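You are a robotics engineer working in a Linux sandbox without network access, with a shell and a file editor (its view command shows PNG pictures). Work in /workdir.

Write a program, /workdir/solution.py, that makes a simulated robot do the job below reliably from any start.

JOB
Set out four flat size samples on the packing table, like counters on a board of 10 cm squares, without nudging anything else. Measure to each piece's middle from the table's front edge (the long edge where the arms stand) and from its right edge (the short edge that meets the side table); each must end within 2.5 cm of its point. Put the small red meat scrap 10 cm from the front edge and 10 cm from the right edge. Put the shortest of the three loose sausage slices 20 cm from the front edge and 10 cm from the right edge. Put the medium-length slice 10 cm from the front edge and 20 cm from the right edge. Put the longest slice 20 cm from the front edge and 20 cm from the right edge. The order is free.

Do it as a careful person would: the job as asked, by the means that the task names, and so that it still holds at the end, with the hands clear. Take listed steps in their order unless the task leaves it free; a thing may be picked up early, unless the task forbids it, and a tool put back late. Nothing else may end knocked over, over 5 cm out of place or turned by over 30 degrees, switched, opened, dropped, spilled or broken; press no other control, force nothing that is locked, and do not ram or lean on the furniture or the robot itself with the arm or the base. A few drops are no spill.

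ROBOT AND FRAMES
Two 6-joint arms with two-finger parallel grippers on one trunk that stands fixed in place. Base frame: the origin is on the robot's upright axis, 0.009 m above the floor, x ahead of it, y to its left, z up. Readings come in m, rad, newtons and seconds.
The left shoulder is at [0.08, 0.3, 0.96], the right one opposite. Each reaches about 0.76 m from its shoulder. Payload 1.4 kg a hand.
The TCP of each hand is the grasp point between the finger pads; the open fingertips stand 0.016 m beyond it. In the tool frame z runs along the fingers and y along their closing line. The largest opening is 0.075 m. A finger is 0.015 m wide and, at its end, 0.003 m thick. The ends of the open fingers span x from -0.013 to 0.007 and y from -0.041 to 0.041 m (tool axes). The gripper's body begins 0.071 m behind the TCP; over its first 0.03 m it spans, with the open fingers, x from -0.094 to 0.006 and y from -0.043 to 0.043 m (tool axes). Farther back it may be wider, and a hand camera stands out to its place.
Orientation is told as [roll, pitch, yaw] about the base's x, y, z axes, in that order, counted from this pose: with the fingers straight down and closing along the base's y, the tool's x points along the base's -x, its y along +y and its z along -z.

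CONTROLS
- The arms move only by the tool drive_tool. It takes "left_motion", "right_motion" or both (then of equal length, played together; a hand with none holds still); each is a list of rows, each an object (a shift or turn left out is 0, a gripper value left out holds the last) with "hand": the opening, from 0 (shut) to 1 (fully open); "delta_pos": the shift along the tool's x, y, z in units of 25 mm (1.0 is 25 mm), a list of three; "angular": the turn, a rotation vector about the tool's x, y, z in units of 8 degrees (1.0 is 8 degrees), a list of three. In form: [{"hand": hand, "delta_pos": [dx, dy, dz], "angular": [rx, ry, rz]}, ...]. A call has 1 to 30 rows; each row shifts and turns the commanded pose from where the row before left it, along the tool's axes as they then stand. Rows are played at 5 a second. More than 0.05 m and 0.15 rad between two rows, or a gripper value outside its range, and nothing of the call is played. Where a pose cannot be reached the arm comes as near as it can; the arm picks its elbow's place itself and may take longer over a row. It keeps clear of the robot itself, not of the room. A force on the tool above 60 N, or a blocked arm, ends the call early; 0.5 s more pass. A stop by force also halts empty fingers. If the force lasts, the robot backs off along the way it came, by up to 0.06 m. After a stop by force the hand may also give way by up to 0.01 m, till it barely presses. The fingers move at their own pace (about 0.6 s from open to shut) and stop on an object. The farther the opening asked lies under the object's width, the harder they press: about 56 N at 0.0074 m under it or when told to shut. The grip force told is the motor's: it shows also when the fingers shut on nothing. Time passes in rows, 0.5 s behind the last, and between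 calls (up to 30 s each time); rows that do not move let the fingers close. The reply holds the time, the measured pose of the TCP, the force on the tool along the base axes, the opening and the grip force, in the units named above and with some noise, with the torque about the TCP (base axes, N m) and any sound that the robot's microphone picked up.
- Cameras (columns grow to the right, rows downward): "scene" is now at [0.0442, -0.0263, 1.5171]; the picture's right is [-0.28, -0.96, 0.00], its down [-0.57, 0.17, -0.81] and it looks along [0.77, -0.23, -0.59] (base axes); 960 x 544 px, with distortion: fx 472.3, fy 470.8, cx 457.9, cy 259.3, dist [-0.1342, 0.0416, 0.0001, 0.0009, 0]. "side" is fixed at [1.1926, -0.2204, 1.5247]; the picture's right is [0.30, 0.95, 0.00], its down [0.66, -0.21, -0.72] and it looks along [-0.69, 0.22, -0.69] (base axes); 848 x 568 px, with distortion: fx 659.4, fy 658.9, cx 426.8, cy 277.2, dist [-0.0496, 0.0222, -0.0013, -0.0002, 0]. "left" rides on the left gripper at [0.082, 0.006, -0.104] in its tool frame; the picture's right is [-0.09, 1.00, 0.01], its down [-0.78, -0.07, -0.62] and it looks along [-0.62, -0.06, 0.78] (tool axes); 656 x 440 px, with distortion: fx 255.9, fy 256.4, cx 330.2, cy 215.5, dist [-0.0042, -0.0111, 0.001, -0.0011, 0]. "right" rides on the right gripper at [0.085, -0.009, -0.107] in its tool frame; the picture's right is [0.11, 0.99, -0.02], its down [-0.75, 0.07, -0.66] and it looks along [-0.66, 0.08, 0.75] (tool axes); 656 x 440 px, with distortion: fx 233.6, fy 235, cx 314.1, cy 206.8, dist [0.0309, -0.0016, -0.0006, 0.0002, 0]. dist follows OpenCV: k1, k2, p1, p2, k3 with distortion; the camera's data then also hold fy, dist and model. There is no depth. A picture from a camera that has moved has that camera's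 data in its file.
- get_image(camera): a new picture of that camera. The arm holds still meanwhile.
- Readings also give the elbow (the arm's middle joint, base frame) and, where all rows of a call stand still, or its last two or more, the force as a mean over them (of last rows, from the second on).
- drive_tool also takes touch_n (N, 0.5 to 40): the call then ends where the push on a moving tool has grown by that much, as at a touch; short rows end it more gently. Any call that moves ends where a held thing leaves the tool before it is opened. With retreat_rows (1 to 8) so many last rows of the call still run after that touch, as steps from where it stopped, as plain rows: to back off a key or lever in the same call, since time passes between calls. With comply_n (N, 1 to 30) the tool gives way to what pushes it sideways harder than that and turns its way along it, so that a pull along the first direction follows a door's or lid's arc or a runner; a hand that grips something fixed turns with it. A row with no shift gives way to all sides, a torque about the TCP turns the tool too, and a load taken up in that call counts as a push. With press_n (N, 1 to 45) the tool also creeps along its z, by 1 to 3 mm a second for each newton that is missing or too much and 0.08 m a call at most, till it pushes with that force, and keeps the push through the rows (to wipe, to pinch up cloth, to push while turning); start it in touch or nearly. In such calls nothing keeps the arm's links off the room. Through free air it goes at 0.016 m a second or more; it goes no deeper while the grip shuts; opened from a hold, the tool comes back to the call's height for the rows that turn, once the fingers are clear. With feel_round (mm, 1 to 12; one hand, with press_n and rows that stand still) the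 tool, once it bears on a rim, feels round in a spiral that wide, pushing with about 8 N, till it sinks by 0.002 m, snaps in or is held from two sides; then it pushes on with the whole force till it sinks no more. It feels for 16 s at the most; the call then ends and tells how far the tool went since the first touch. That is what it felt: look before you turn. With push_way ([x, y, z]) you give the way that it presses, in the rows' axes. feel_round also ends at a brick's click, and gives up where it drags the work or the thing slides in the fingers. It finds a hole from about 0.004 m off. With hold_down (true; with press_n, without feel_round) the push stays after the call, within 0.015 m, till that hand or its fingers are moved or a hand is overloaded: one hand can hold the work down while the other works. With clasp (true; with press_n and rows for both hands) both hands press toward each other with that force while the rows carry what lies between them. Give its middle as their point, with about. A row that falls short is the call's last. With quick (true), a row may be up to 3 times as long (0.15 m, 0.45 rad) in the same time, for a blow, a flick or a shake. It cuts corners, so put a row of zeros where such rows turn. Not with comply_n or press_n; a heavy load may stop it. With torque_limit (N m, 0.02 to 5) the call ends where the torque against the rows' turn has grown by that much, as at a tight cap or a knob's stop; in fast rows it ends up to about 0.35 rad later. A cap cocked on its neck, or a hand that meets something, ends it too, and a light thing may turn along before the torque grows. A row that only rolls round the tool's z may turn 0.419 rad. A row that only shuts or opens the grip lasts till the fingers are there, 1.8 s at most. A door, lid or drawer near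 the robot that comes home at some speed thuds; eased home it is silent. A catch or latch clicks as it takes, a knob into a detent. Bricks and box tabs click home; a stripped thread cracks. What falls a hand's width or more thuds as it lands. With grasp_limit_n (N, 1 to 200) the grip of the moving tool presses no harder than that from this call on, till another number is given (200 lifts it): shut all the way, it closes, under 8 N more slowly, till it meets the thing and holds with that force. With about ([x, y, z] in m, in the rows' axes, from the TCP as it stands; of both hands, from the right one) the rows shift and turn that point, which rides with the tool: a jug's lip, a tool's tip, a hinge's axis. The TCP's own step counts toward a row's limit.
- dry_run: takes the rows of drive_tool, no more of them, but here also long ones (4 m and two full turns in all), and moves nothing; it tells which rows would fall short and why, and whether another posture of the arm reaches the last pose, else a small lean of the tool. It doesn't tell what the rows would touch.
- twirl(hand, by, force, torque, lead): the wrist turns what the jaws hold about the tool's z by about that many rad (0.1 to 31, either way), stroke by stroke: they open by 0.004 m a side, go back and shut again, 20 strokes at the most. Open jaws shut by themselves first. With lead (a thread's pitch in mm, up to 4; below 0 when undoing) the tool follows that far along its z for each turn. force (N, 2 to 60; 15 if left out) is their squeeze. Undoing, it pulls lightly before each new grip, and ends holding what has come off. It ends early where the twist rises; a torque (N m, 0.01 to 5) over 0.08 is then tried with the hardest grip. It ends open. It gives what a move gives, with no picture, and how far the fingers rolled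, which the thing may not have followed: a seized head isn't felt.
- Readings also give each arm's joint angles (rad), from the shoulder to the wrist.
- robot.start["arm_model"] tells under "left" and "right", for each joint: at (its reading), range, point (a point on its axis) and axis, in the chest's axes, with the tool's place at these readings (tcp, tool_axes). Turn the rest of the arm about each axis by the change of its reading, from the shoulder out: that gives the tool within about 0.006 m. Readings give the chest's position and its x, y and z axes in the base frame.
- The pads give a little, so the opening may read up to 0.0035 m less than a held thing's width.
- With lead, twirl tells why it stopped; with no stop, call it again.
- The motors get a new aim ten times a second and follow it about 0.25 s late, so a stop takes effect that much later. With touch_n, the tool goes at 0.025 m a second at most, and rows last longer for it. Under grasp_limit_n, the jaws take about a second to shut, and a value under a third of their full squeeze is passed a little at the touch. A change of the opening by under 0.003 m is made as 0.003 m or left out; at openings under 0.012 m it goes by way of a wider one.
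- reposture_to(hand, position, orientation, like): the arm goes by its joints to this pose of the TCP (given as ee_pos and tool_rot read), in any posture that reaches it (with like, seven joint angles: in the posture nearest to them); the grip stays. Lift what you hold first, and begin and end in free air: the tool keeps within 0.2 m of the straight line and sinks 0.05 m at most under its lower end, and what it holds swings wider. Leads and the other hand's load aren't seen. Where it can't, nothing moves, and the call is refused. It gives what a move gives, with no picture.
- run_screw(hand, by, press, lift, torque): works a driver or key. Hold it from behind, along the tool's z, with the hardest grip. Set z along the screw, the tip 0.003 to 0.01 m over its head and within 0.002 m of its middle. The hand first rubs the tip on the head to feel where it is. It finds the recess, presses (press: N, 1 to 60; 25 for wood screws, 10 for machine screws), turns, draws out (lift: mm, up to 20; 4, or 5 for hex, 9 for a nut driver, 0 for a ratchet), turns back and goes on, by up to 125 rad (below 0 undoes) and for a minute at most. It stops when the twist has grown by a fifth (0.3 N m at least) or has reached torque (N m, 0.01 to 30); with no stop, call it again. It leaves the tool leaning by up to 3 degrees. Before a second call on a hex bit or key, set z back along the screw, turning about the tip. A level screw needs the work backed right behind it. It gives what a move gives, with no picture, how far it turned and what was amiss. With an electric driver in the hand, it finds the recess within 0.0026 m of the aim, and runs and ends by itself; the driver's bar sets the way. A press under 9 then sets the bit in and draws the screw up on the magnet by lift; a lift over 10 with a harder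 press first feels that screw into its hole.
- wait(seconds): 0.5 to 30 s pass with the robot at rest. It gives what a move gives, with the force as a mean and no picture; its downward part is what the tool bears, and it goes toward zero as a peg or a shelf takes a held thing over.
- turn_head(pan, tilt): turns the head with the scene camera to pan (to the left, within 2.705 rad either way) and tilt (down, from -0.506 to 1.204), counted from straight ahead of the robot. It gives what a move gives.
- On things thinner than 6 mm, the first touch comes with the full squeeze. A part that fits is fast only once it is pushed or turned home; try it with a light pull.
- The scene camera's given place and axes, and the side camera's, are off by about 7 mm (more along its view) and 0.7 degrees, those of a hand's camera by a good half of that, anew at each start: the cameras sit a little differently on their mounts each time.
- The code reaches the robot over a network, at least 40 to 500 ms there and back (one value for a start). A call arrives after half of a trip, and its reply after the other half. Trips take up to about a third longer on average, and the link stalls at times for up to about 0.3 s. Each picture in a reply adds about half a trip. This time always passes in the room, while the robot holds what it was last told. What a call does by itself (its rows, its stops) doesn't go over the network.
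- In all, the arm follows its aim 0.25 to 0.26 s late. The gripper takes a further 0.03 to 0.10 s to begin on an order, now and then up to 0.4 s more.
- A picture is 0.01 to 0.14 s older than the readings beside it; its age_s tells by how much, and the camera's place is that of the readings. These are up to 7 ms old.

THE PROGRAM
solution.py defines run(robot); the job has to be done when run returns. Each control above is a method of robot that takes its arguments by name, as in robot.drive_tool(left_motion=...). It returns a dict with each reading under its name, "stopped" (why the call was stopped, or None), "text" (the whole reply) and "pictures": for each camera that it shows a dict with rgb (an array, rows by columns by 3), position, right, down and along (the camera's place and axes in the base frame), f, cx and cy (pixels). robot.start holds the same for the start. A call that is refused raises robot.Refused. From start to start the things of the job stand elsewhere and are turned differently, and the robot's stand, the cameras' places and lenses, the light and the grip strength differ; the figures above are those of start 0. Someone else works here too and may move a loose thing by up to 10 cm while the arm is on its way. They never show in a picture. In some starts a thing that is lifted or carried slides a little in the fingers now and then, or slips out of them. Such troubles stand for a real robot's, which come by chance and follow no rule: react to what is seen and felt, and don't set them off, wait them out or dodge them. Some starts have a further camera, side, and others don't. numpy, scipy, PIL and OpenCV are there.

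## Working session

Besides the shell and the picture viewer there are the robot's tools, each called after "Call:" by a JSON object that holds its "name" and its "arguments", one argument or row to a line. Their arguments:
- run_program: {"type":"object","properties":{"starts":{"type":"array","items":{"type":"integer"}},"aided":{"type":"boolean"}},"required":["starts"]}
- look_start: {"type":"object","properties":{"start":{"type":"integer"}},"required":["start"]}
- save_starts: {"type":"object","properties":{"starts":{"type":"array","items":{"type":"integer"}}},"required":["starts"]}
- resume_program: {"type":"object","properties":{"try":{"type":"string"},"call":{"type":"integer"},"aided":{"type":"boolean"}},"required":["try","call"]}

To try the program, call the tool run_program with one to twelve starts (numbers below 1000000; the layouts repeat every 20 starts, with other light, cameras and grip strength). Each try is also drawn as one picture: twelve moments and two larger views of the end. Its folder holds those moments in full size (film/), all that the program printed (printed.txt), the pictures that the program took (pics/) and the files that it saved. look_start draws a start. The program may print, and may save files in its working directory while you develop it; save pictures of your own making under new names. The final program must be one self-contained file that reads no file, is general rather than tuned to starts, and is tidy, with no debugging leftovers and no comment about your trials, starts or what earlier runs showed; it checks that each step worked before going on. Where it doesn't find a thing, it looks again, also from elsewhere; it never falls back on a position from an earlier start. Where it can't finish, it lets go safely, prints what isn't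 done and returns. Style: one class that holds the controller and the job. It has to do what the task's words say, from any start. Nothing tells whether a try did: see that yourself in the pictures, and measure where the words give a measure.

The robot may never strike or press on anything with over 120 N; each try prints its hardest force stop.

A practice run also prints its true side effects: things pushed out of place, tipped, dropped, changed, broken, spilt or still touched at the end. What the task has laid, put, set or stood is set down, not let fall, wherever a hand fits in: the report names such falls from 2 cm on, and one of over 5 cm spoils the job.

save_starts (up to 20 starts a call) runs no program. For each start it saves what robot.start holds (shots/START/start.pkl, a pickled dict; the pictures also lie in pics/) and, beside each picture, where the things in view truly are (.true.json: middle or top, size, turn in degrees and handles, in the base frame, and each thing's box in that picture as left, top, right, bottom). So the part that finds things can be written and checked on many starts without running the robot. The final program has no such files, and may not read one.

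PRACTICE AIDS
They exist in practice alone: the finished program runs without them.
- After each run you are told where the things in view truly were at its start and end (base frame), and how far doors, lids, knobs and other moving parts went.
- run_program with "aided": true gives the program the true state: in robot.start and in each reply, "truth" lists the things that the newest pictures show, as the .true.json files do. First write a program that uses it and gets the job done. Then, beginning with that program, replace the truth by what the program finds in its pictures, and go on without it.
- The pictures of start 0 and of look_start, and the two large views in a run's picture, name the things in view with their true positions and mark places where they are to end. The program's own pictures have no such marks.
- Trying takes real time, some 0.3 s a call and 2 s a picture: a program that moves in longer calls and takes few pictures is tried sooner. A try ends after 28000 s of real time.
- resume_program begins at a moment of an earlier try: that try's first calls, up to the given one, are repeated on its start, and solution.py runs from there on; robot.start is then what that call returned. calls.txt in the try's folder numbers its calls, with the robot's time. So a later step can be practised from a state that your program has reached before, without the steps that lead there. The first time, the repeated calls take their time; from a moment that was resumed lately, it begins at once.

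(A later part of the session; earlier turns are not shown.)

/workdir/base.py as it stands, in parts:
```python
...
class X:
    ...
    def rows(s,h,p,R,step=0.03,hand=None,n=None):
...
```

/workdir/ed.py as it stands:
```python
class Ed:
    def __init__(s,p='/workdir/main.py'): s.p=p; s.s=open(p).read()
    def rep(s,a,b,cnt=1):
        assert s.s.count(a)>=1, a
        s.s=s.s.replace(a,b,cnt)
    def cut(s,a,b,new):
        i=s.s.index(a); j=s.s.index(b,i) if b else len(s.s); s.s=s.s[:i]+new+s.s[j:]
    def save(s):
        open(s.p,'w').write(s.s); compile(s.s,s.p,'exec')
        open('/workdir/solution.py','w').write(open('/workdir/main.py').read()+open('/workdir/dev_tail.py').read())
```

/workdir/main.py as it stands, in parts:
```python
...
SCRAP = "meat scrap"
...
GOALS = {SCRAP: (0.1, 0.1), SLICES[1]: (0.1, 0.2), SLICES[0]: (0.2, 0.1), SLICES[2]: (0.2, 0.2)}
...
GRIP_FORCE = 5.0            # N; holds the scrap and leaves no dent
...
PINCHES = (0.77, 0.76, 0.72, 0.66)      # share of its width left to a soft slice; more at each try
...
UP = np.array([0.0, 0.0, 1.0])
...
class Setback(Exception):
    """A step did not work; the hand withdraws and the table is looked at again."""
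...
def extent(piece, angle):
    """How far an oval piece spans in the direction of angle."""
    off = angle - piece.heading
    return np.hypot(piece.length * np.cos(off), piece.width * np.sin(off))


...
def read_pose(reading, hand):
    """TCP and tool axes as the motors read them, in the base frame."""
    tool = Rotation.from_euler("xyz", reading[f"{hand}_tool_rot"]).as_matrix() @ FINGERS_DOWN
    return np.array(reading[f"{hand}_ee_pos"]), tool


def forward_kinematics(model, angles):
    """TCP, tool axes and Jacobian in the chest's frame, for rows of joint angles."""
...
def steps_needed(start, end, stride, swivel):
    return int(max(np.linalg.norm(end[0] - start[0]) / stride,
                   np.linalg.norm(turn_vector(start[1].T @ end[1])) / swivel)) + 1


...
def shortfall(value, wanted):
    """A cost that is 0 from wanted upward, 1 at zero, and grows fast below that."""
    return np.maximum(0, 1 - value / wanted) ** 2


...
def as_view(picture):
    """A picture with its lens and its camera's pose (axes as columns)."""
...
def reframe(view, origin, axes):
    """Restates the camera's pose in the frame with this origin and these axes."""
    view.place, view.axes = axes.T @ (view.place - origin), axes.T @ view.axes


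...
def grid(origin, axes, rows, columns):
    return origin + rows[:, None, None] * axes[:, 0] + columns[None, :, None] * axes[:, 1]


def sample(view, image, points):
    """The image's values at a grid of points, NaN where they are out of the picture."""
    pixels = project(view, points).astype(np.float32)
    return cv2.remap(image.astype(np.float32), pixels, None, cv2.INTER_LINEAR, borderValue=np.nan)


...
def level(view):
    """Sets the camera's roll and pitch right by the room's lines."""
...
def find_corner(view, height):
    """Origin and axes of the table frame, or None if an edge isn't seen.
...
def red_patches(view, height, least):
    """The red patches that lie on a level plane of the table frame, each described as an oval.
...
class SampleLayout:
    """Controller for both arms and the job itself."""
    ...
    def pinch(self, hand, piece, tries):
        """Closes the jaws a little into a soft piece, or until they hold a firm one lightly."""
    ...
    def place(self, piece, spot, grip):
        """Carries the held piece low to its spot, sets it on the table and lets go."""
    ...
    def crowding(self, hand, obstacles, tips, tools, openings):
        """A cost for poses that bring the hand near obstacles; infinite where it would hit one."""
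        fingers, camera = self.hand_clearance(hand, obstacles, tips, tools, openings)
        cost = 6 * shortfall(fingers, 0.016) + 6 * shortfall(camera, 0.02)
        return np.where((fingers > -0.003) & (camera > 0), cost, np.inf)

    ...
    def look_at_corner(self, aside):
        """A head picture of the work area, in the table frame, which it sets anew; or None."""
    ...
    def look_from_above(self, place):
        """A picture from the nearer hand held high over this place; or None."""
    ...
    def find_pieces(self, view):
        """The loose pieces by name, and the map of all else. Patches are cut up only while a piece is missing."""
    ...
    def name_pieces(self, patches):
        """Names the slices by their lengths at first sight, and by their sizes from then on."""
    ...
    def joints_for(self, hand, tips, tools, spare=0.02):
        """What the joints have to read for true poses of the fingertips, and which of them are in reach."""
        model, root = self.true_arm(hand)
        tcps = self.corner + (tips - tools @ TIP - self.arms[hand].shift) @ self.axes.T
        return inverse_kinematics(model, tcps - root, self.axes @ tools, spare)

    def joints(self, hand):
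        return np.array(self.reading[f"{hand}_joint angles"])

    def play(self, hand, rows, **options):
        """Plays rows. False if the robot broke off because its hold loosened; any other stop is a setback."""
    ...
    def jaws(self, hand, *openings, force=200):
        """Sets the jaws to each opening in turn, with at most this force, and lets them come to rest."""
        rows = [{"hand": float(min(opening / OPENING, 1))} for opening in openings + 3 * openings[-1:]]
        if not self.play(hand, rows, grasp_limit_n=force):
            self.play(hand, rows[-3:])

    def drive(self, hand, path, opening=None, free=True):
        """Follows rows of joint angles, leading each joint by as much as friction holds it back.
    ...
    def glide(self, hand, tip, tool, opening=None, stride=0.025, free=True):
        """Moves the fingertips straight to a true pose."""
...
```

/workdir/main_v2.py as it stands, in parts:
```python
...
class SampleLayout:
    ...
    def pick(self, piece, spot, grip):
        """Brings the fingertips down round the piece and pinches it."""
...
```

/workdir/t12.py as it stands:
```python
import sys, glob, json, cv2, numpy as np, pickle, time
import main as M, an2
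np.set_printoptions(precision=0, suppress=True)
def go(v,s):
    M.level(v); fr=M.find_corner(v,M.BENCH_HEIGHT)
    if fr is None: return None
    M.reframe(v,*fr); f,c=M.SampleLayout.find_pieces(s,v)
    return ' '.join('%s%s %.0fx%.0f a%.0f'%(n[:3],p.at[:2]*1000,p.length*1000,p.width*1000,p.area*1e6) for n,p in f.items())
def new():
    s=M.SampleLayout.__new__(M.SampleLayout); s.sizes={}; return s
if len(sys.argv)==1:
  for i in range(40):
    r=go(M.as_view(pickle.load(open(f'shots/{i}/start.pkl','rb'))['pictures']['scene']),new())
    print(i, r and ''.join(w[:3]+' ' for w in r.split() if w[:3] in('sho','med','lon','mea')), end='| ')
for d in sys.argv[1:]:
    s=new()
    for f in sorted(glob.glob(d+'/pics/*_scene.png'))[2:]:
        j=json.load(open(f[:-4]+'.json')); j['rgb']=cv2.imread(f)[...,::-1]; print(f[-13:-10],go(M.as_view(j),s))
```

```bash
cd /workdir && awk '/ survey /{n++} n==1' runs/029_start27/debug.txt | cut -c1-110 | sed -n '5,6p;15,34p'; grep -h "scrap\|plan_grip None" runs/029_start27/debug.txt | cut -c1-70 | uniq | head -9; grep -h "reach" runs/029*/drive.txt | cut -c1-60,100-300 | head -3; grep get_image runs/029_start27/calls.txt | sed -n 3,14p | cut -c1-60| tr '\n' ';'; cat runs/024*/exp.txt | awk '$3>=27{printf "%s%s ",$5,($1==1?"":"X")}' | tr ' ' '\n' | sort -n | tr '\n' ' '
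```

```text
     meat scrap [ 24.7 137.3] 13x8 h99 oval 0.99 red 0.53
 15.6 #10 plan_grip right cost 0.7 yaw -85 tilt 3 open 66 tip [  8.4 139.8   0. ] to [105.6 104.7]
 36.1 #22 sight shift [ 1.5  1.5 -2.7] bend [ 0.   0.2 -2.  -0.3] n 6 seen True cam 4 tip [  8.1 140.7  -0.4]
 37.4 #23 glide tip [  7.9 140.2  -0. ] w 66.0 f 0.1 tilt 3 roll -0.0
 39.3 #24 jaws tip [  0.1 141.4  -0.2] w 18.0 f 3.0 tilt 2 roll -1.5
 41.2 #25 jaws tip [ -0.  141.4  -0.2] w 17.7 f 2.2 tilt 2 roll -1.5
 47.7 #26 jaws tip [ -0.7 140.7  -0.4] w 13.9 f 30.3 tilt 3 roll -2.0
 54.2 #27 jaws tip [ -0.9 140.4  -0.3] w 13.9 f 30.2 tilt 3 roll -2.0
 58.4 #28 jaws tip [ -4.3 139.8  -0.4] w 9.0 f 4.9 tilt 3 roll -2.7
 58.4 #28 plan_release [105.3 109.5   0. ] yaw -86
 58.4 #28 carrying_height 36
 59.7 #29 glide tip [ -4.8 138.9  16.6] w 8.1 f 0.1 tilt 3 roll 0.2
  !! check_hold Setback('it is not between the fingers')
 62.8 #32 glide tip [ -4.7 138.9  -0.2] w 8.1 f 0.0 tilt 3 roll -0.0
 63.7 #33 glide tip [ -4.6 139.   -0.4] w 8.1 f 0.0 tilt 3 roll 0.0
 64.9 #34 glide tip [ -4.6 138.8  -0.6] w 8.1 f 0.0 tilt 3 roll 0.0
 64.9 #34 touch_down shift [ 1.5  1.5 -2.2] tip [ -4.6 138.8   0. ] w 8.1 f 0.0 tilt 3 roll 0.0
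 67.1 #35 jaws tip [ -5.6 138.4   0.7] w 21.1 f 0.1 tilt 3 roll -0.3
 68.9 #36 glide tip [ -3.9 138.6  31.8] w 21.1 f 0.0 tilt 3 roll 0.1
 70.0 #37 glide tip [ -4.5 137.5  76.8] w 21.1 f 0.0 tilt 3 roll 0.3
     meat scrap [ 24.7 137.3] 13x8 h99 oval 0.99 red 0.53
     meat scrap [213.8 296.1] 12x7 h116 oval 0.93 red 0.54
     meat scrap [ 7.6 67.4] 17x8 h90 oval 0.96 red 0.41
159.1 #94 plan_grip None
     meat scrap [ 9.5 52.7] 16x8 h100 oval 0.97 red 0.45
     meat scrap [15.8 90.6] 8x7 h83 oval 1.00 red 0.40
     meat scrap [110.  126.7] 26x4 h-176 oval 0.88 red 0.54
402.9 #219 plan_grip None
208 5 385.7 [0.3293, -0.2927, 0.8701] [-0.031, -0.328, 1.367nd out of reach, approached as far as the arm can: row 1 (row 1: the arm can't take that pose from this posture; short by 0.0 m and 0.052 rad)"]
15 5 24.0 [0.5357, -0.4478, 0.9418] [-0.093, -0.202, 0.464] nd out of reach, approached as far as the arm can: row 1 (row 1: the arm can't take that pose from this posture; short by 0.0 m and 0.087 rad)"]
11 16.5 s get_image;15 27.1 s get_image;18 30.3 s get_image;23 36.3 s get_image;26 39.5 s get_image;33 61.1 s get_image;42 77.3 s get_image;43 78.0 s get_image;47 88.2 s get_image;50 91.5 s get_image;55 97.7 s get_image;61 104.5 s get_image;-5.6 -4.4X -3.9 -3.5X -3.2 -3.1 -3.0X -2.5 -2.0X -1.8 -1.8 -1.4 -1.1X -1.0X -0.9 -0.7 -0.6 -0.5 -0.5X 0.0 0.2 0.3 0.4 0.4 0.4 0.4 0.6 0.9 0.9 1.1 1.1 1.2 1.3X 1.5 1.6 1.7 1.8 1.9 1.9 2.1 2.2 2.2 2.2X 2.4 2.9 3.4 3.4 3.4X 3.7X 3.9 4.0 4.1 4.2 4.3 4.3 4.4 4.6 4.7 4.7 4.8 5.2 5.3 5.8X 6.1 6.3 6.4 6.5 6.9 7.1 7.5 8.1X 8.3X 
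```

```bash
cd /workdir && cat > fp.py <<'E'
import sys,json,cv2,numpy as np,importlib
import main as M
def load(f):
    p=json.load(open(f[:-4]+'.json')); p['rgb']=cv2.imread(f)[...,::-1]; v=M.as_view(p); M.level(v); fr=M.find_corner(v,M.BENCH_HEIGHT); M.reframe(v,*fr); return v
if __name__=='__main__':
    s=M.SampleLayout.__new__(M.SampleLayout); s.sizes={}; ims=[]
    for f in sys.argv[1:]:
        v=load(f); F,_=s.find_pieces(v)
        print(f[-13:],' '.join('%s(%.0f,%.0f)%.0fx%.0f'%(n[:3],*(p.at[:2]*1000),p.length*1000,p.width*1000) for n,p in F.items()))
        for least in M.REDNESS: print('  ',least,[('%.0f,%.0f %.0fx%.0f r%.2f b%.1f n%d'%(*(p.at[:2]*1000),p.length*1000,p.width*1000,p.redness,p.bulge*1000,len(p.parts))) for p in M.red_patches(v,0.0036,least) if p.at[1]<0.31])
        sp=np.arange(0.36,-0.03,-0.001); ims.append(np.nan_to_num(M.sample(v,v.rgb,M.grid(0*M.UP,np.eye(3),sp,sp)))[...,::-1].astype(np.uint8))
    cv2.imwrite('/tmp/m.png',np.hstack(ims))
E
python3 fp.py $(ls runs/029_start27/pics/*scene.png | sed -n '3p;5p;7p')
```

```text
012_scene.png sho(278,76)56x24 med(279,187)86x34 lon(260,298)105x39 mea(25,137)13x8
   0.28 ['25,137 13x8 r0.53 b0.2 n1', '260,298 105x39 r0.61 b3.5 n3', '279,187 86x34 r0.71 b0.9 n1', '278,76 56x24 r0.71 b0.8 n1']
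   0.14 ['25,137 13x9 r0.53 b0.0 n1', '260,298 105x39 r0.61 b3.5 n3', '279,187 86x34 r0.71 b0.9 n1', '278,76 56x24 r0.71 b0.8 n1']
053_scene.png sho(278,76)56x24 med(279,187)86x34 lon(262,298)100x40 mea(214,296)12x7
   0.28 ['260,298 106x39 r0.60 b3.5 n3', '279,187 86x34 r0.71 b1.1 n1', '278,76 56x24 r0.71 b0.8 n1']
   0.14 ['260,298 106x39 r0.60 b3.5 n3', '279,187 86x34 r0.71 b1.1 n1', '278,76 56x24 r0.71 b0.8 n1']
107_scene.png sho(278,76)56x24 med(279,187)86x34 lon(150,113)101x40
   0.28 ['150,113 101x40 r0.64 b9.0 n1', '279,187 86x34 r0.71 b0.9 n1', '278,76 56x24 r0.71 b0.7 n1']
   0.14 ['150,113 101x40 r0.64 b9.0 n1', '279,187 86x34 r0.71 b0.9 n1', '278,76 56x24 r0.71 b0.7 n1']
```

View /tmp/m.png

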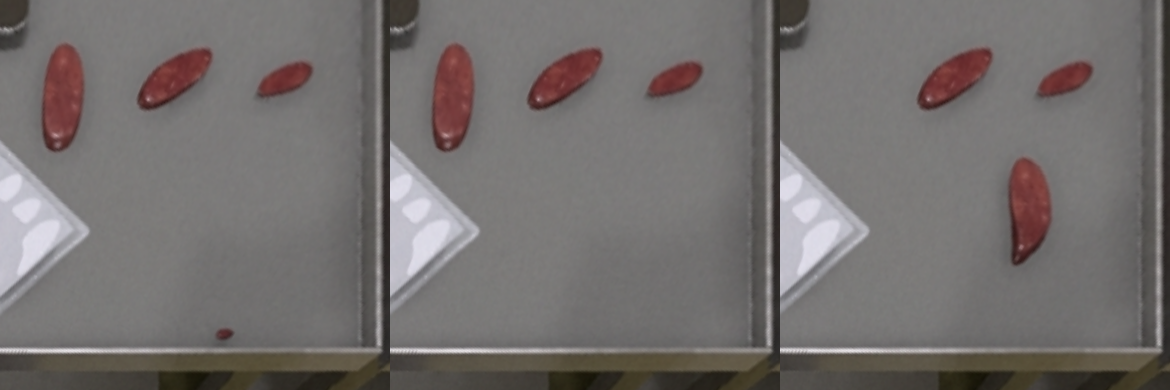

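```bash
cd /workdir && python3 - <<'E'
from ed import Ed
e=Ed()
# closing sweep
e.rep("""                cost = (self.crowding(hand, obstacles, tips, tools, opening) + landing + 4 * shortfall(margin, 0.013)
                        + awkward + (0.2 if rake else 10 * piece.firm * np.sin(askew) ** 2))
""","""                closing = [self.crowding(hand, obstacles, tips, tools, part) for part in np.linspace(span, opening, 5)]
                cost = (np.max(closing, 0) + landing + 4 * shortfall(margin, 0.013) + awkward
                        + (0.4 if rake else 6 * piece.firm * np.sin(askew) ** 2))
""")
e.rep("""        pad = np.maximum(0.0047 - (0.011 if piece.firm else 0.005) * slant, -0.003)    # ahead of the tips' edge
""","""        pad = np.interp(np.degrees(tilt), (0, 20, 35), (0.0046, 0.0023, -0.0025 if piece.firm else 0.0005))
""")
# glare
e.rep("""        body = ndimage.binary_fill_holes(own & (red[box] > min(0.55 * peak, 0.33)))
""","""        core = ndimage.binary_erosion(ndimage.binary_fill_holes(own), iterations=3)     # takes in highlights
        body = ndimage.binary_fill_holes(core | own & (red[box] > min(0.55 * peak, 0.33)))
""")
# survey
e.rep("""def find_fingertip(""","""def certainty(pieces):
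    \"\"\"The share of the pieces that is found; a scrap that touches a slice might be a bit of that slice.\"\"\"
    return sum(1 if piece.alone or name != SCRAP else 0.5 for name, piece in pieces.items()) / len(GOALS)


def find_fingertip(""")
e.rep("""            if len(self.pieces) < len(GOALS) and (view := self.look_at_corner(aside)):""","""            if certainty(self.pieces) < 1 and (view := self.look_at_corner(aside)):""")
e.rep("""                if len(found) >= len(self.pieces):""","""                if certainty(found) >= certainty(self.pieces):""")
e.rep("""            if len(self.pieces) < len(GOALS) and (view := self.look_from_above(place)):
                for name, piece in self.find_pieces(view)[0].items():
                    if all(np.linalg.norm(piece.at - other.at) > other.width / 2 for other in self.pieces.values()):
                        self.pieces.setdefault(name, piece)
""","""            if certainty(self.pieces) < 1 and (view := self.look_from_above(place)):
                for name, piece in self.find_pieces(view)[0].items():
                    if all(np.linalg.norm(piece.at - other.at) > other.width / 2 for other in self.pieces.values()):
                        self.pieces = max(self.pieces, {**self.pieces, name: piece}, key=certainty)
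""")
e.rep("""self.name_pieces(cut_up), key=len)
            if len(found) == len(GOALS):""","""self.name_pieces(cut_up), key=certainty)
            if certainty(found) == 1:""")
# shortfall
e.cut("    def play(self","    def jaws(","""    def play(self, hand, rows, **options):
        \"\"\"Plays rows. False if the arm fell short or its hold loosened; any other stop is a setback.\"\"\"
        for first in range(0, len(rows), 30):
            self.reading = self.robot.drive_tool(**{f"{hand}_motion": rows[first:first + 30]}, **options)
            stop = self.reading["stopped"]
            if stop or "out of reach" in self.reading["text"]:
                self.arms[hand].command = read_pose(self.reading, hand)
                if stop and "left the tool" not in stop:
                    raise Setback(stop)
                return False
        return True

""")
e.rep("""            if self.drive(hand, self.joints_for(hand, *poses)[0], opening, free):
                return
""","""            if self.drive(hand, self.joints_for(hand, *poses)[0], opening, free):
                return
        raise Setback("the arm fell short")
""")
e.rep("""        start = self.joints(hand)
        poses = zip(*forward_kinematics(self.arms[hand].model, np.array([start, end]))[:2])
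        count = max(steps_needed(*poses, 0.03, 0.1), int(np.abs(end - start).max() / 0.15))
        self.drive(hand, np.linspace(start, end, count + 1)[1:], opening)
""","""        for _ in range(3):
            start = self.joints(hand)
            poses = zip(*forward_kinematics(self.arms[hand].model, np.array([start, end]))[:2])
            count = max(steps_needed(*poses, 0.03, 0.1), int(np.abs(end - start).max() / 0.15))
            if self.drive(hand, np.linspace(start, end, count + 1)[1:], opening):
                return
        raise Setback("the arm fell short")
""")
# pinch
e.cut("    def pinch(self","    def place(","""    def pinch_slice(self, piece, grip, tries):
        \"\"\"Closes the jaws a little way into a soft slice.\"\"\"
        hand = grip.hand
        opening = PINCHES[min(tries, len(PINCHES) - 1)] * piece.width
        self.jaws(hand, piece.width + 0.012, piece.width, opening)
        if self.reading[f"{hand}_width"] < opening - 0.001:     # jaws that overshot must not open again
            self.jaws(hand, self.reading[f"{hand}_width"])

    def pinch_scrap(self, piece, grip):
        \"\"\"Closes the jaws a little farther each time, until they hold the firm scrap lightly.\"\"\"
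        hand = grip.hand
        self.scrap_flat = False
        lengthwise = abs(np.sin(grip.askew)) > 0.7
        span = extent(piece, grip.yaw + np.pi / 2)
        self.jaws(hand, span + 0.009)
        opening = min(0.92 * piece.width, 0.0083) + (0 if lengthwise else 2 * (span - piece.width))
        for _ in range(12):
            self.jaws(hand, opening + 0.007, opening, force=GRIP_FORCE if lengthwise else 200)
            force = self.reading[f"{hand}_finger_force"]
            if GRIP_FORCE / 2 < force < 2.4 * GRIP_FORCE:
                self.glide(hand, grip.tip + 0.006 * UP, grip.tool)      # rubbing on the table also reads as force
                if self.reading[f"{hand}_finger_force"] > GRIP_FORCE / 2:
                    return
                self.jaws(hand, max(span, self.reading[f"{hand}_width"]) + 0.01)
                self.glide(hand, grip.tip - 0.007 * UP, grip.tool, stride=0.005, free=False)
            opening += 0.0003 if force >= 2.4 * GRIP_FORCE else -0.0011
            if opening < 0.0025:
                break
        raise Setback("the fingers found no hold on it")

""")
e.rep("""                    self.straddle(self.pieces[name], spot, grip)
                    self.pinch(grip.hand, self.pieces[name], tries[name])
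                    self.place(self.pieces[name], spot, grip)
""","""                    self.pick(self.pieces[name], spot, grip, tries[name])
                    self.place(self.pieces[name], spot, grip)
""")
e.rep("""    def straddle(self, piece, spot, grip):
""","""    def pick(self, piece, spot, grip, tries):
        self.straddle(piece, spot, grip)
        self.arms[grip.hand].pinching = True
        if piece.firm:
            self.pinch_scrap(piece, grip)
        else:
            self.pinch_slice(piece, grip, tries)

    def straddle(self, piece, spot, grip):
""")
e.save()
E
grep -n "def jaws\|def place\|def play" main.py
python3 fp.py $(ls runs/029_start27/pics/*scene.png | sed -n '3p;5p') | grep -v 0.14; python3 fp.py runs/026_start23/pics/{012,372}_scene.png | grep -v 0.14; python3 t12.py 2>&1 | tail -4 | cut -c1-150; python3 t14.py | cut -c1-80 | grep -v "cost 0"
```

```text
657:    def place(self, piece, spot, grip):
1045:    def play(self, hand, rows, **options):
1057:    def jaws(self, hand, *openings, force=200):
012_scene.png sho(278,76)56x24 med(279,187)86x34 lon(260,298)107x39 mea(25,137)13x8
   0.28 ['25,137 13x8 r0.53 b0.2 n1', '260,298 107x39 r0.61 b2.8 n1', '279,187 86x34 r0.71 b0.9 n1', '278,76 56x24 r0.71 b0.8 n1']
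053_scene.png sho(278,76)56x24 med(279,187)86x34 lon(260,298)107x39
   0.28 ['260,298 107x39 r0.60 b2.9 n1', '279,187 86x34 r0.71 b1.1 n1', '278,76 56x24 r0.71 b0.8 n1']
0 None| 1 mea | 2 sho med lon mea | 3 sho med lon mea | 4 | 5 None| 6 mea | 7 None| 8 sho med lon mea | 9 sho med lon mea | 10 sho med lon mea | 11 No
0 [200. 191.] h113 meat right cost 2.8 yaw -50 tilt 33 askew -17 margin 13 -61.0
3 [124.  28.] h-153 meat right cost 3.7 yaw 20 tilt 6 askew 7 margin 6 0.0 20.0
4 [63. 27.] h28 meat right cost 3.2 yaw 35 tilt 0 askew -7 margin 6 0.0 0.0
6 [182.  39.] h63 meat right cost 5.1 yaw 25 tilt 18 askew 38 margin 9 -60.0 -32
7 [ 27. 136.] h102 meat right cost 3.8 yaw -75 tilt 6 askew -3 margin 6 -60.0 -3
8 [141.  29.] h-94 meat right cost 1.0 yaw 85 tilt 0 askew 1 margin 13 0.0 20.0
12 [27. 29.] h-15 meat left cost 3.4 yaw 0 tilt 3 askew -15 margin 6 40.0 40.0
16 [234.  88.] h152 meat right cost 2.6 yaw -20 tilt 15 askew -8 margin 13 -60.0
17 [120.  21.] h60 meat right cost 2.4 yaw 85 tilt 0 askew -25 margin 13 40.0 40Traceback (most recent call last):
  File "/workdir/fp.py", line 8, in <module>
    v=load(f); F,_=s.find_pieces(v)
  File "/workdir/fp.py", line 4, in load
    p=json.load(open(f[:-4]+'.json')); p['rgb']=cv2.imread(f)[...,::-1]; v=M.as_view(p); M.level(v); fr=M.find_corner(v,M.BENCH_HEIGHT); M.reframe(v,*fr); return v
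                ~~~~^^^^^^^^^^^^^^^^
FileNotFoundError: [Errno 2] No such file or directory: 'runs/026_start23/pics/012_scene.json'
```

```bash
cd /workdir && wc -l main.py dev_tail.py && sed -n 1,420p main.py
```

```text
 1163 main.py
   47 dev_tail.py
 1210 total
"""Sets out a meat scrap and three sausage slices on a 10 cm grid at the table's front right corner.

The head camera maps the table's corner, the pieces and whatever else lies there. A hand's camera
guides the fingertips round a piece; they feel for the table, pinch gently, carry the piece low
and set it down. After every move the head camera measures all four pieces again.

The table frame has its origin at that corner on the table's top: x runs away from the front
edge, y away from the right edge, z up. Lengths are in metres.
"""
from contextlib import suppress
from itertools import product
from types import SimpleNamespace

import cv2
import numpy as np
from scipy import ndimage
from scipy.optimize import least_squares
from scipy.spatial.transform import Rotation

SCRAP = "meat scrap"
SLICES = ("shortest slice", "medium slice", "longest slice")
GOALS = {SCRAP: (0.1, 0.1), SLICES[1]: (0.1, 0.2), SLICES[0]: (0.2, 0.1), SLICES[2]: (0.2, 0.2)}
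AIMED_MISS = 0.011          # grows with each move of a piece; one that lies farther off is moved
ALLOWED_MISS = 0.018        # the job's 2.5 cm, less the error of measuring
MOST_MOVES = 24
FIRST_DOUBT = 0.015         # how far hand and head camera may disagree before they are matched
GRIP_FORCE = 5.0            # N; holds the scrap and leaves no dent
FLAT_GRIP = (0.0056, 0.012)  # between these the jaws read across a scrap that lies flat
RAKE = 0.016                # how far one closing finger pushes a scrap that lies askew, to turn it
PINCHES = (0.77, 0.76, 0.72, 0.66)      # share of its width left to a soft slice; more at each try

BENCH_HEIGHT = 0.85         # a usual bench; serves the head camera, the fingers feel for the top
RIM_HEIGHT, RIM_WIDTH = 0.025, 0.006
RIM_INSET = (0.004, 0.007)  # from the outline that the head sees to the middle of the front and right rim
PIECE_HEIGHT, SCRAP_HEIGHT = 0.009, 0.005
OUTLINE_HEIGHT = 0.002      # of a piece's near outline as a hand's camera sees it
REDNESS = (0.28, 0.14)      # least log ratio of red to green in a piece: as a rule, and in glare
MAP_STEP = 0.001
MAP_SPAN = np.arange(-0.04, 0.52, MAP_STEP)
PLAN_STEP = 0.002
PLAN_SPAN = np.arange(-0.2, 0.6, PLAN_STEP)

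HANDS = {"left": 1, "right": -1}
OPENING = 0.075
TIP = np.array([0.007, 0.0, 0.016])     # the fingertips' camera-side edge, in the tool frame
YAWS, TILTS = np.radians(np.arange(-130, 131, 5)), np.radians(np.arange(0, 49, 3))      # of grips
FRICTION = np.array([4, 13, 0, 7, 4, 5, 5]) / 1000      # rad by which each joint trails its command
PLAY = np.radians([0.3, 0.6, 0, 0.9, 2, 2, 2])          # how far each joint may truly be off its reading
UP = np.array([0.0, 0.0, 1.0])
FINGERS_DOWN = np.diag([-1.0, 1.0, -1.0])


class Setback(Exception):
    """A step did not work; the hand withdraws and the table is looked at again."""


# ---------------------------------------------------------------- geometry

def turn(vector):
    return Rotation.from_rotvec(vector).as_matrix()


def turn_vector(matrix):
    return Rotation.from_matrix(matrix).as_rotvec()


def attitude(yaw, tilt):
    """Tool axes with a level closing line and the fingers tilted from straight down toward yaw."""
    return Rotation.from_euler("yz", np.stack([-tilt, yaw], -1)).as_matrix() @ FINGERS_DOWN


def level_way(angle):
    return np.stack([np.cos(angle), np.sin(angle), np.zeros_like(angle)], -1)


def extent(piece, angle):
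    """How far an oval piece spans in the direction of angle."""
    off = angle - piece.heading
    return np.hypot(piece.length * np.cos(off), piece.width * np.sin(off))


def border(piece, at, heading):
    """Points round an oval piece laid at the given places and headings."""
    around = np.linspace(0, 2 * np.pi, 16, endpoint=False)[:, None]
    heading = np.asarray(heading)[..., None]
    return (np.asarray(at)[..., None, :] + piece.length / 2 * np.cos(around) * level_way(heading)
            + piece.width / 2 * np.sin(around) * level_way(heading + np.pi / 2))


def hand_parts(opening):
    """Points on the two fingers and on the gripper's body, in the tool frame."""
    sections = [(0.016, -0.005, 0.003), (0.006, -0.014, 0.005), (-0.005, -0.025, 0.008),
                (-0.02, -0.04, 0.014), (-0.04, -0.06, 0.022), (-0.056, -0.098, 0.027)]
    parts = [[(x, side * (opening / 2 + y), z) for z, back, thick in sections
              for x in np.linspace(back, TIP[0], 4) for y in (0, thick)] for side in (-1, 1)]
    parts.append([(x, y, z) for x in (-0.098, -0.045, TIP[0]) for y in (-0.048, 0, 0.048)
                  for z in (-0.056, -0.1)] + [(-0.02, y, -0.15) for y in (-0.03, 0.03)])
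    return [np.array(part) for part in parts]


def read_pose(reading, hand):
    """TCP and tool axes as the motors read them, in the base frame."""
    tool = Rotation.from_euler("xyz", reading[f"{hand}_tool_rot"]).as_matrix() @ FINGERS_DOWN
    return np.array(reading[f"{hand}_ee_pos"]), tool


def forward_kinematics(model, angles):
    """TCP, tool axes and Jacobian in the chest's frame, for rows of joint angles."""
    spin, shift = np.tile(np.eye(3), (len(angles), 1, 1)), np.zeros((len(angles), 3))
    points, axes = [], []
    for zero, point, axis, angle in zip(model["at"], model["point"], model["axis"], angles.T):
        points.append(spin @ point + shift)
        axes.append(spin @ axis)
        spin = spin @ turn(np.outer(angle - zero, axis))
        shift = points[-1] - spin @ point
    tcp = spin @ model["tcp"] + shift
    points, axes = np.stack(points, 2), np.stack(axes, 2)
    jacobian = np.concatenate([np.cross(axes, tcp[:, :, None] - points, axis=1), axes], 1)
    return tcp, spin @ np.array(model["tool_axes"]).T, jacobian


def inverse_kinematics(model, tcps, tools, spare):
    """Joint angles that stay spare off the stops and off a straight elbow, and which poses they reach.

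    Where a pose is out of reach the hand leans rather than falls short.
    """
    low, high = np.array(model["range"], float).T
    room = np.minimum(spare, (high - low) / 2)
    low, high = low + room, high - room
    low[3] = 0.3 + 3 * spare
    weights = np.array([1, 1, 2, 0.2, 0.2, 0.2])[:, None]
    angles = np.tile([0, 0.6, 0, 1.3, 0.9, np.pi / 2, 0], (len(tcps), 1))
    for _ in range(25):
        tcp, tool, jacobian = forward_kinematics(model, angles)
        miss = weights * np.c_[tcps - tcp, turn_vector(tools @ tool.transpose(0, 2, 1))][..., None]
        size = np.linalg.norm(miss, axis=1, keepdims=True)
        reached = size.ravel() < 1e-4
        if reached.all():
            break
        effect = (weights * jacobian).transpose(0, 2, 1)
        for _ in range(2):
            damping = (0.03 * size + 1e-6) * np.eye(7)
            wanted = angles + np.linalg.solve(effect @ effect.transpose(0, 2, 1) + damping, effect @ miss)[..., 0]
            effect[((wanted < low) & (angles <= low)) | ((wanted > high) & (angles >= high))] = 0
        angles = wanted.clip(low, high)
    return angles, reached


def between(start, end, count):
    """count poses (places, axes) in even steps after the pose start, up to the pose end."""
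    share = np.linspace(0, 1, count + 1)[1:, None]
    return start[0] + share * (end[0] - start[0]), start[1] @ turn(share * turn_vector(start[1].T @ end[1]))


def steps_needed(start, end, stride, swivel):
    return int(max(np.linalg.norm(end[0] - start[0]) / stride,
                   np.linalg.norm(turn_vector(start[1].T @ end[1])) / swivel)) + 1


def clearance(obstacles, points):
    """Distance from points to the nearest obstacle, each given as its height and distance map."""
    cell = np.rint((points[..., :2] - PLAN_SPAN[0]) / PLAN_STEP).astype(int).clip(0, len(PLAN_SPAN) - 1)
    nearest = np.full(points.shape[:-1], np.inf)
    for height, distances in obstacles:
        beside, above = distances[cell[..., 0], cell[..., 1]], points[..., 2] - height
        apart = np.where((beside > 0) & (above > 0), np.hypot(beside, above), np.maximum(beside, above))
        nearest = np.minimum(nearest, apart)
    return nearest


def shortfall(value, wanted):
    """A cost that is 0 from wanted upward, 1 at zero, and grows fast below that."""
    return np.maximum(0, 1 - value / wanted) ** 2


# ---------------------------------------------------------------- pictures

def as_view(picture):
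    """A picture with its lens and its camera's pose (axes as columns)."""
    lens = np.array([[picture["f"], 0, picture["cx"]],
                     [0, picture.get("fy", picture["f"]), picture["cy"]], [0, 0, 1.0]])
    return SimpleNamespace(
        rgb=np.ascontiguousarray(picture["rgb"]), lens=lens,
        dist=np.array(picture.get("dist", np.zeros(5)), float),
        place=np.array(picture["position"], float),
        axes=np.array([picture["right"], picture["down"], picture["along"]], float).T,
        hidden=np.zeros(picture["rgb"].shape[:2], np.uint8))


def reframe(view, origin, axes):
    """Restates the camera's pose in the frame with this origin and these axes."""
    view.place, view.axes = axes.T @ (view.place - origin), axes.T @ view.axes


def rays(view, pixels):
    """Unit directions through the given pixels."""
    pixels = np.asarray(pixels, float).reshape(-1, 1, 2)
    flat = cv2.undistortPointsIter(pixels, view.lens, view.dist, None, None, (3, 30, 1e-7))
    way = np.c_[flat.reshape(-1, 2), np.ones(len(flat))] @ view.axes.T
    return way / np.linalg.norm(way, axis=1, keepdims=True)


def project(view, points):
    """Pixels of points; those far outside the field of view land off the picture."""
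    local = (points - view.place) @ view.axes
    depth = np.maximum(local[..., 2], 1e-3)
    x, y = local[..., 0] / depth, local[..., 1] / depth
    k1, k2, p1, p2, k3 = view.dist
    r = np.minimum(x * x + y * y, 3.0)
    gain = 1 + r * (k1 + r * (k2 + r * k3))
    bent = np.stack([x * gain + 2 * p1 * x * y + p2 * (r + 2 * x * x),
                     y * gain + p1 * (r + 2 * y * y) + 2 * p2 * x * y], -1)
    return (bent * np.diag(view.lens)[:2] + view.lens[:2, 2]).clip(-9999, 9999)


def grid(origin, axes, rows, columns):
    return origin + rows[:, None, None] * axes[:, 0] + columns[None, :, None] * axes[:, 1]


def sample(view, image, points):
    """The image's values at a grid of points, NaN where they are out of the picture."""
    pixels = project(view, points).astype(np.float32)
    return cv2.remap(image.astype(np.float32), pixels, None, cv2.INTER_LINEAR, borderValue=np.nan)


def line_planes(view):
    """For each straight line in the picture: the normal of its plane of sight, and its length."""
    grey = cv2.GaussianBlur(cv2.cvtColor(view.rgb, cv2.COLOR_RGB2GRAY), (0, 0), 0.8)
    found = cv2.createLineSegmentDetector().detect(cv2.createCLAHE(3, (4, 4)).apply(grey))[0]
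    ends = np.zeros((0, 2, 2)) if found is None else found.reshape(-1, 2, 2)
    length = np.linalg.norm(ends[:, 0] - ends[:, 1], axis=1)
    column, row = ends.mean(1).astype(int).clip(0, np.array(grey.shape[::-1]) - 1).T
    keep = (length > 25) & (cv2.dilate(view.hidden, np.ones((15, 15)))[row, column] == 0)
    if not keep.any():
        return np.zeros((0, 3)), np.zeros(0)
    normal = np.cross(rays(view, ends[keep, 0]), rays(view, ends[keep, 1]))
    return normal / np.linalg.norm(normal, axis=1, keepdims=True), length[keep]


def square_up(normals, weights, room_axes, spans):
    """The turn that lays most lines along the room's axes, and its covariance; or None.

    room_axes holds these axes as columns, in the frame of the normals; spans bounds the search (degrees).
    """
    if len(weights) < 12:
        return None
    pairs = np.einsum("ik,nj->ijkn", room_axes, normals).reshape(9, -1)

    def misses(turns):
        return np.abs(turns.reshape(-1, 9) @ pairs).reshape(-1, 3, len(weights)).min(1)

    ranges = [np.radians(np.arange(-span, span + 0.1)) for span in spans]
    tries = np.stack(np.meshgrid(*ranges), -1).reshape(-1, 3)
    start = tries[(np.exp(-0.5 * (misses(turn(tries)) / 0.015) ** 2) @ weights).argmax()]
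    best = least_squares(lambda v: np.sqrt(weights * np.log1p((misses(turn(v))[0] / 0.006) ** 2)), start + 1e-4)
    if (misses(turn(best.x)) < 0.012).sum() < 12:
        return None
    return best.x, np.linalg.inv(best.jac.T @ best.jac / 1000 + np.eye(3))


def level(view):
    """Sets the camera's roll and pitch right by the room's lines."""
    normals, lengths = line_planes(view)
    fix = square_up(normals, lengths, np.eye(3), (2, 2, 20))
    upright = turn(fix[0])[2] if fix else UP
    if upright[2] > np.cos(np.radians(3)):
        view.axes = turn(np.cross(upright, UP)) @ view.axes


def trace_step(strip, offsets, along):
    """Slope and offset of the sharpest rise across a strip's rows, traced along its columns."""
    rise = np.nan_to_num(np.gradient(cv2.blur(strip, (9, 1)), axis=0))
    at, strength = offsets[rise.argmax(0)], rise.max(0)
    good = strength >= 0.3 * np.percentile(strength, 75)
    return least_squares(lambda line: np.polyval(line, along[good]) - at[good],
                         [0, np.median(at[good])], loss="cauchy", f_scale=0.001).x


def find_corner(view, height):
    """Origin and axes of the table frame, or None if an edge isn't seen.

    The front edge is the farthest long step from dark to bright ahead of the robot; the right
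    edge is the left bank of the dark gap between the tables. Steel stands out best in blue.
    """
    light = np.log(view.rgb[..., 2].astype(np.float32) + 10)
    origin = (height + RIM_HEIGHT) * UP
    ahead, across = np.arange(0.18, 0.62, 0.002), np.arange(-0.8, 0.8, 0.008)
    yaws = np.radians(np.arange(-20, 20.1, 0.4))
    strips = np.array([sample(view, light, grid(origin, turn(yaw * UP), ahead, across)) for yaw in yaws])
    steps = np.nan_to_num(strips[:, 4:] - strips[:, :-4]).clip(-0.4, 0.4).mean(2)
    if steps.max() < 0.06:
        return None
    farthest = np.nonzero(steps.max(0) > 0.6 * steps.max())[0][-1]
    steps[:, :max(farthest - 6, 0)] = 0
    best_yaw, best_row = np.unravel_index(steps.argmax(), steps.shape)
    axes = turn(yaws[best_yaw] * UP)
    origin = origin + ahead[best_row + 2] * axes[:, 0]

    deep, across = np.arange(0.02, 0.6, 0.004), np.arange(-0.8, 0.6, 0.002)
    gaps = []
    for skew in np.arange(-0.03, 0.031, 0.005):
        strip = sample(view, light, grid(origin, axes @ [[1, 0], [skew, 1], [0, 0]], deep, across))
        for width in range(7, 15):
            bed = cv2.filter2D(strip, -1, np.ones((1, width)) / width, anchor=(0, 0))[:, 2:-width - 1]
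            banks = np.minimum(strip[:, :-width - 3], strip[:, width + 3:])
            depth = np.nan_to_num(banks - bed).clip(-0.3, 0.6).mean(0)
            gaps.append((depth.max(), skew, across[depth.argmax() + width + 2]))
    depth, skew, side = max(gaps)
    if depth < 0.15:
        return None
    origin = origin + side * axes[:, 1]

    near, along = np.arange(-0.012, 0.0121, 0.0005), np.arange(0.02, 0.5, 0.002)
    front = trace_step(sample(view, light, grid(origin, axes, near, along)), near, along)
    sideways = axes @ [[0, 1], [1, skew], [0, 0]]
    right = trace_step(sample(view, light, grid(origin, sideways, near, along)), near, along)
    corner = origin + axes @ [front[1] + RIM_INSET[0], right[1] + RIM_INSET[1], -RIM_HEIGHT]
    return corner, axes @ turn((right[0] + skew - front[0]) / 2 * UP)


def as_oval(mask, origin=(0, 0)):
    """The oval that matches a map's marked cells, and how well it does."""
    cells = origin + np.argwhere(mask) * MAP_STEP
    spread, ways = np.linalg.eigh(np.cov(cells.T))
    width, length = 4 * np.sqrt(np.maximum(spread, 1e-8))
    local = (cells - cells.mean(0)) @ ways
    radius = np.maximum(2 * np.linalg.norm(local / [width, length], axis=1), 1)
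    return SimpleNamespace(
        at=np.r_[cells.mean(0), 0], length=length, width=width, heading=np.arctan2(ways[1, 1], ways[0, 1]),
        area=len(cells) * MAP_STEP ** 2, cells=cells, oval=(radius == 1).mean(),
        bulge=(np.linalg.norm(local, axis=1) * (1 - 1 / radius)).max())


def split_touching(mask):
    """The mask cut apart at its notches, if it bulges as ovals do only where they touch."""
    if as_oval(mask).bulge < 0.003:
        return [mask]
    contour = max(cv2.findContours(mask.astype(np.uint8), cv2.RETR_EXTERNAL, cv2.CHAIN_APPROX_NONE)[0], key=len)
    hull = np.sort(cv2.convexHull(contour, returnPoints=False), axis=0)
    try:
        notches = cv2.convexityDefects(contour, hull)
    except cv2.error:
        notches = None
    if notches is None or len(notches) < 2:
        return [mask]
    shallow, deep = notches[np.argsort(notches[:, 0, 3])[-2:], 0]
    if deep[3] / 256 * MAP_STEP < 0.003:
        return [mask]
    start, end = contour[deep[2], 0], contour[shallow[2], 0]
    if shallow[3] / 256 * MAP_STEP < 0.0015:
        points = contour[:, 0]
        way_round = np.abs(np.arange(len(points)) - deep[2])
        way_round = np.minimum(way_round, len(points) - way_round)
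        end = points[(way_round / (np.linalg.norm(points - start, axis=1) + 1)).argmax()]
    cut = cv2.line(mask.astype(np.uint8), tuple(map(int, start)), tuple(map(int, end)), 0, 1)
    labels, count = ndimage.label(cut)
    parts = [labels == label for label in range(1, count + 1) if (labels == label).sum() >= 25]
    return [bit for part in parts for bit in split_touching(part)] if len(parts) > 1 else [mask]


def red_patches(view, height, least):
    """The red patches that lie on a level plane of the table frame, each described as an oval.

    Its parts are what a patch would be if it were several pieces that touch.
    """
    points = grid(height * UP, np.eye(3), MAP_SPAN, MAP_SPAN)
    rgb = cv2.GaussianBlur(view.rgb.astype(np.float32), (0, 0), 0.6) + 8
    red = sample(view, np.log(rgb[..., 0] / rgb[..., 1]), points)
    unseen = ~(sample(view, view.hidden, points) < 0.5)
    if unseen.all():
        return []
    red = np.nan_to_num(red - np.median(red[~unseen]))
    unseen = ndimage.binary_dilation(unseen, iterations=2)
    labels, _ = ndimage.label(red > 0.7 * least)

    def describe(box, mask, alone):
        patch = as_oval(mask, MAP_SPAN[[box[0].start, box[1].start]])
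        patch.alone = alone
        patch.redness = np.percentile(red[box][mask], 90)
        patch.cut = unseen[box][mask]
        patch.whole = not patch.cut.any()
        return patch

    patches = []
    for label, box in enumerate(ndimage.find_objects(labels), 1):
        own = labels[box] == label
        peak = np.percentile(red[box][own], 90)
        core = ndimage.binary_erosion(ndimage.binary_fill_holes(own), iterations=3)     # takes in highlights
        body = ndimage.binary_fill_holes(core | own & (red[box] > min(0.55 * peak, 0.33)))
        if own.sum() >= 25 and body.sum() >= 20 and peak >= least:
            parts = split_touching(body)
            patches.append(describe(box, body, alone=True))
            patches[-1].parts = [describe(box, part, alone=len(parts) == 1) for part in parts]
    return patches


def open_ground(piece, eye):
    """How far from the piece's middle toward the eye no rim hides the table."""
    way = eye - piece.at
    to_rim = min([(piece.at[i] - RIM_WIDTH / 2) / -way[i] for i in (0, 1) if way[i] < 0], default=1)
    return (to_rim - (RIM_HEIGHT - OUTLINE_HEIGHT) / way[2]) * np.linalg.norm(way[:2])


def match_outline(piece, patch, eye):
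    """A point of the piece and where the patch shows it from the eye; None if their shapes differ.

    From low down the top of a piece mirrors the room, so only its near outline counts.
    """
    toward = np.arctan2(*(eye - patch.at)[1::-1])
    if piece.firm:
        way, slant = level_way(toward), np.linalg.norm((eye - patch.at)[:2]) / eye[2]
        front = ((patch.cells - patch.at[:2]) @ way[:2]).max()
        depth = max(np.hypot(extent(piece, toward) + 0.002, slant * SCRAP_HEIGHT) / 2, front)
        middle = patch.at + (front - min(depth, open_ground(piece, eye))) * way
        return (piece.at, middle) if abs(extent(patch, toward + np.pi / 2) - piece.length) < 0.012 else None
    angles = toward + np.radians(np.arange(-90, 91, 15))
    ways = level_way(angles)[:, :2]
    outermost = (patch.cells @ ways.T).argmax(0)
    reach = (patch.cells[outermost] * ways).sum(1) - extent(piece, angles) / 2
    plain = ~patch.cut[outermost]
```

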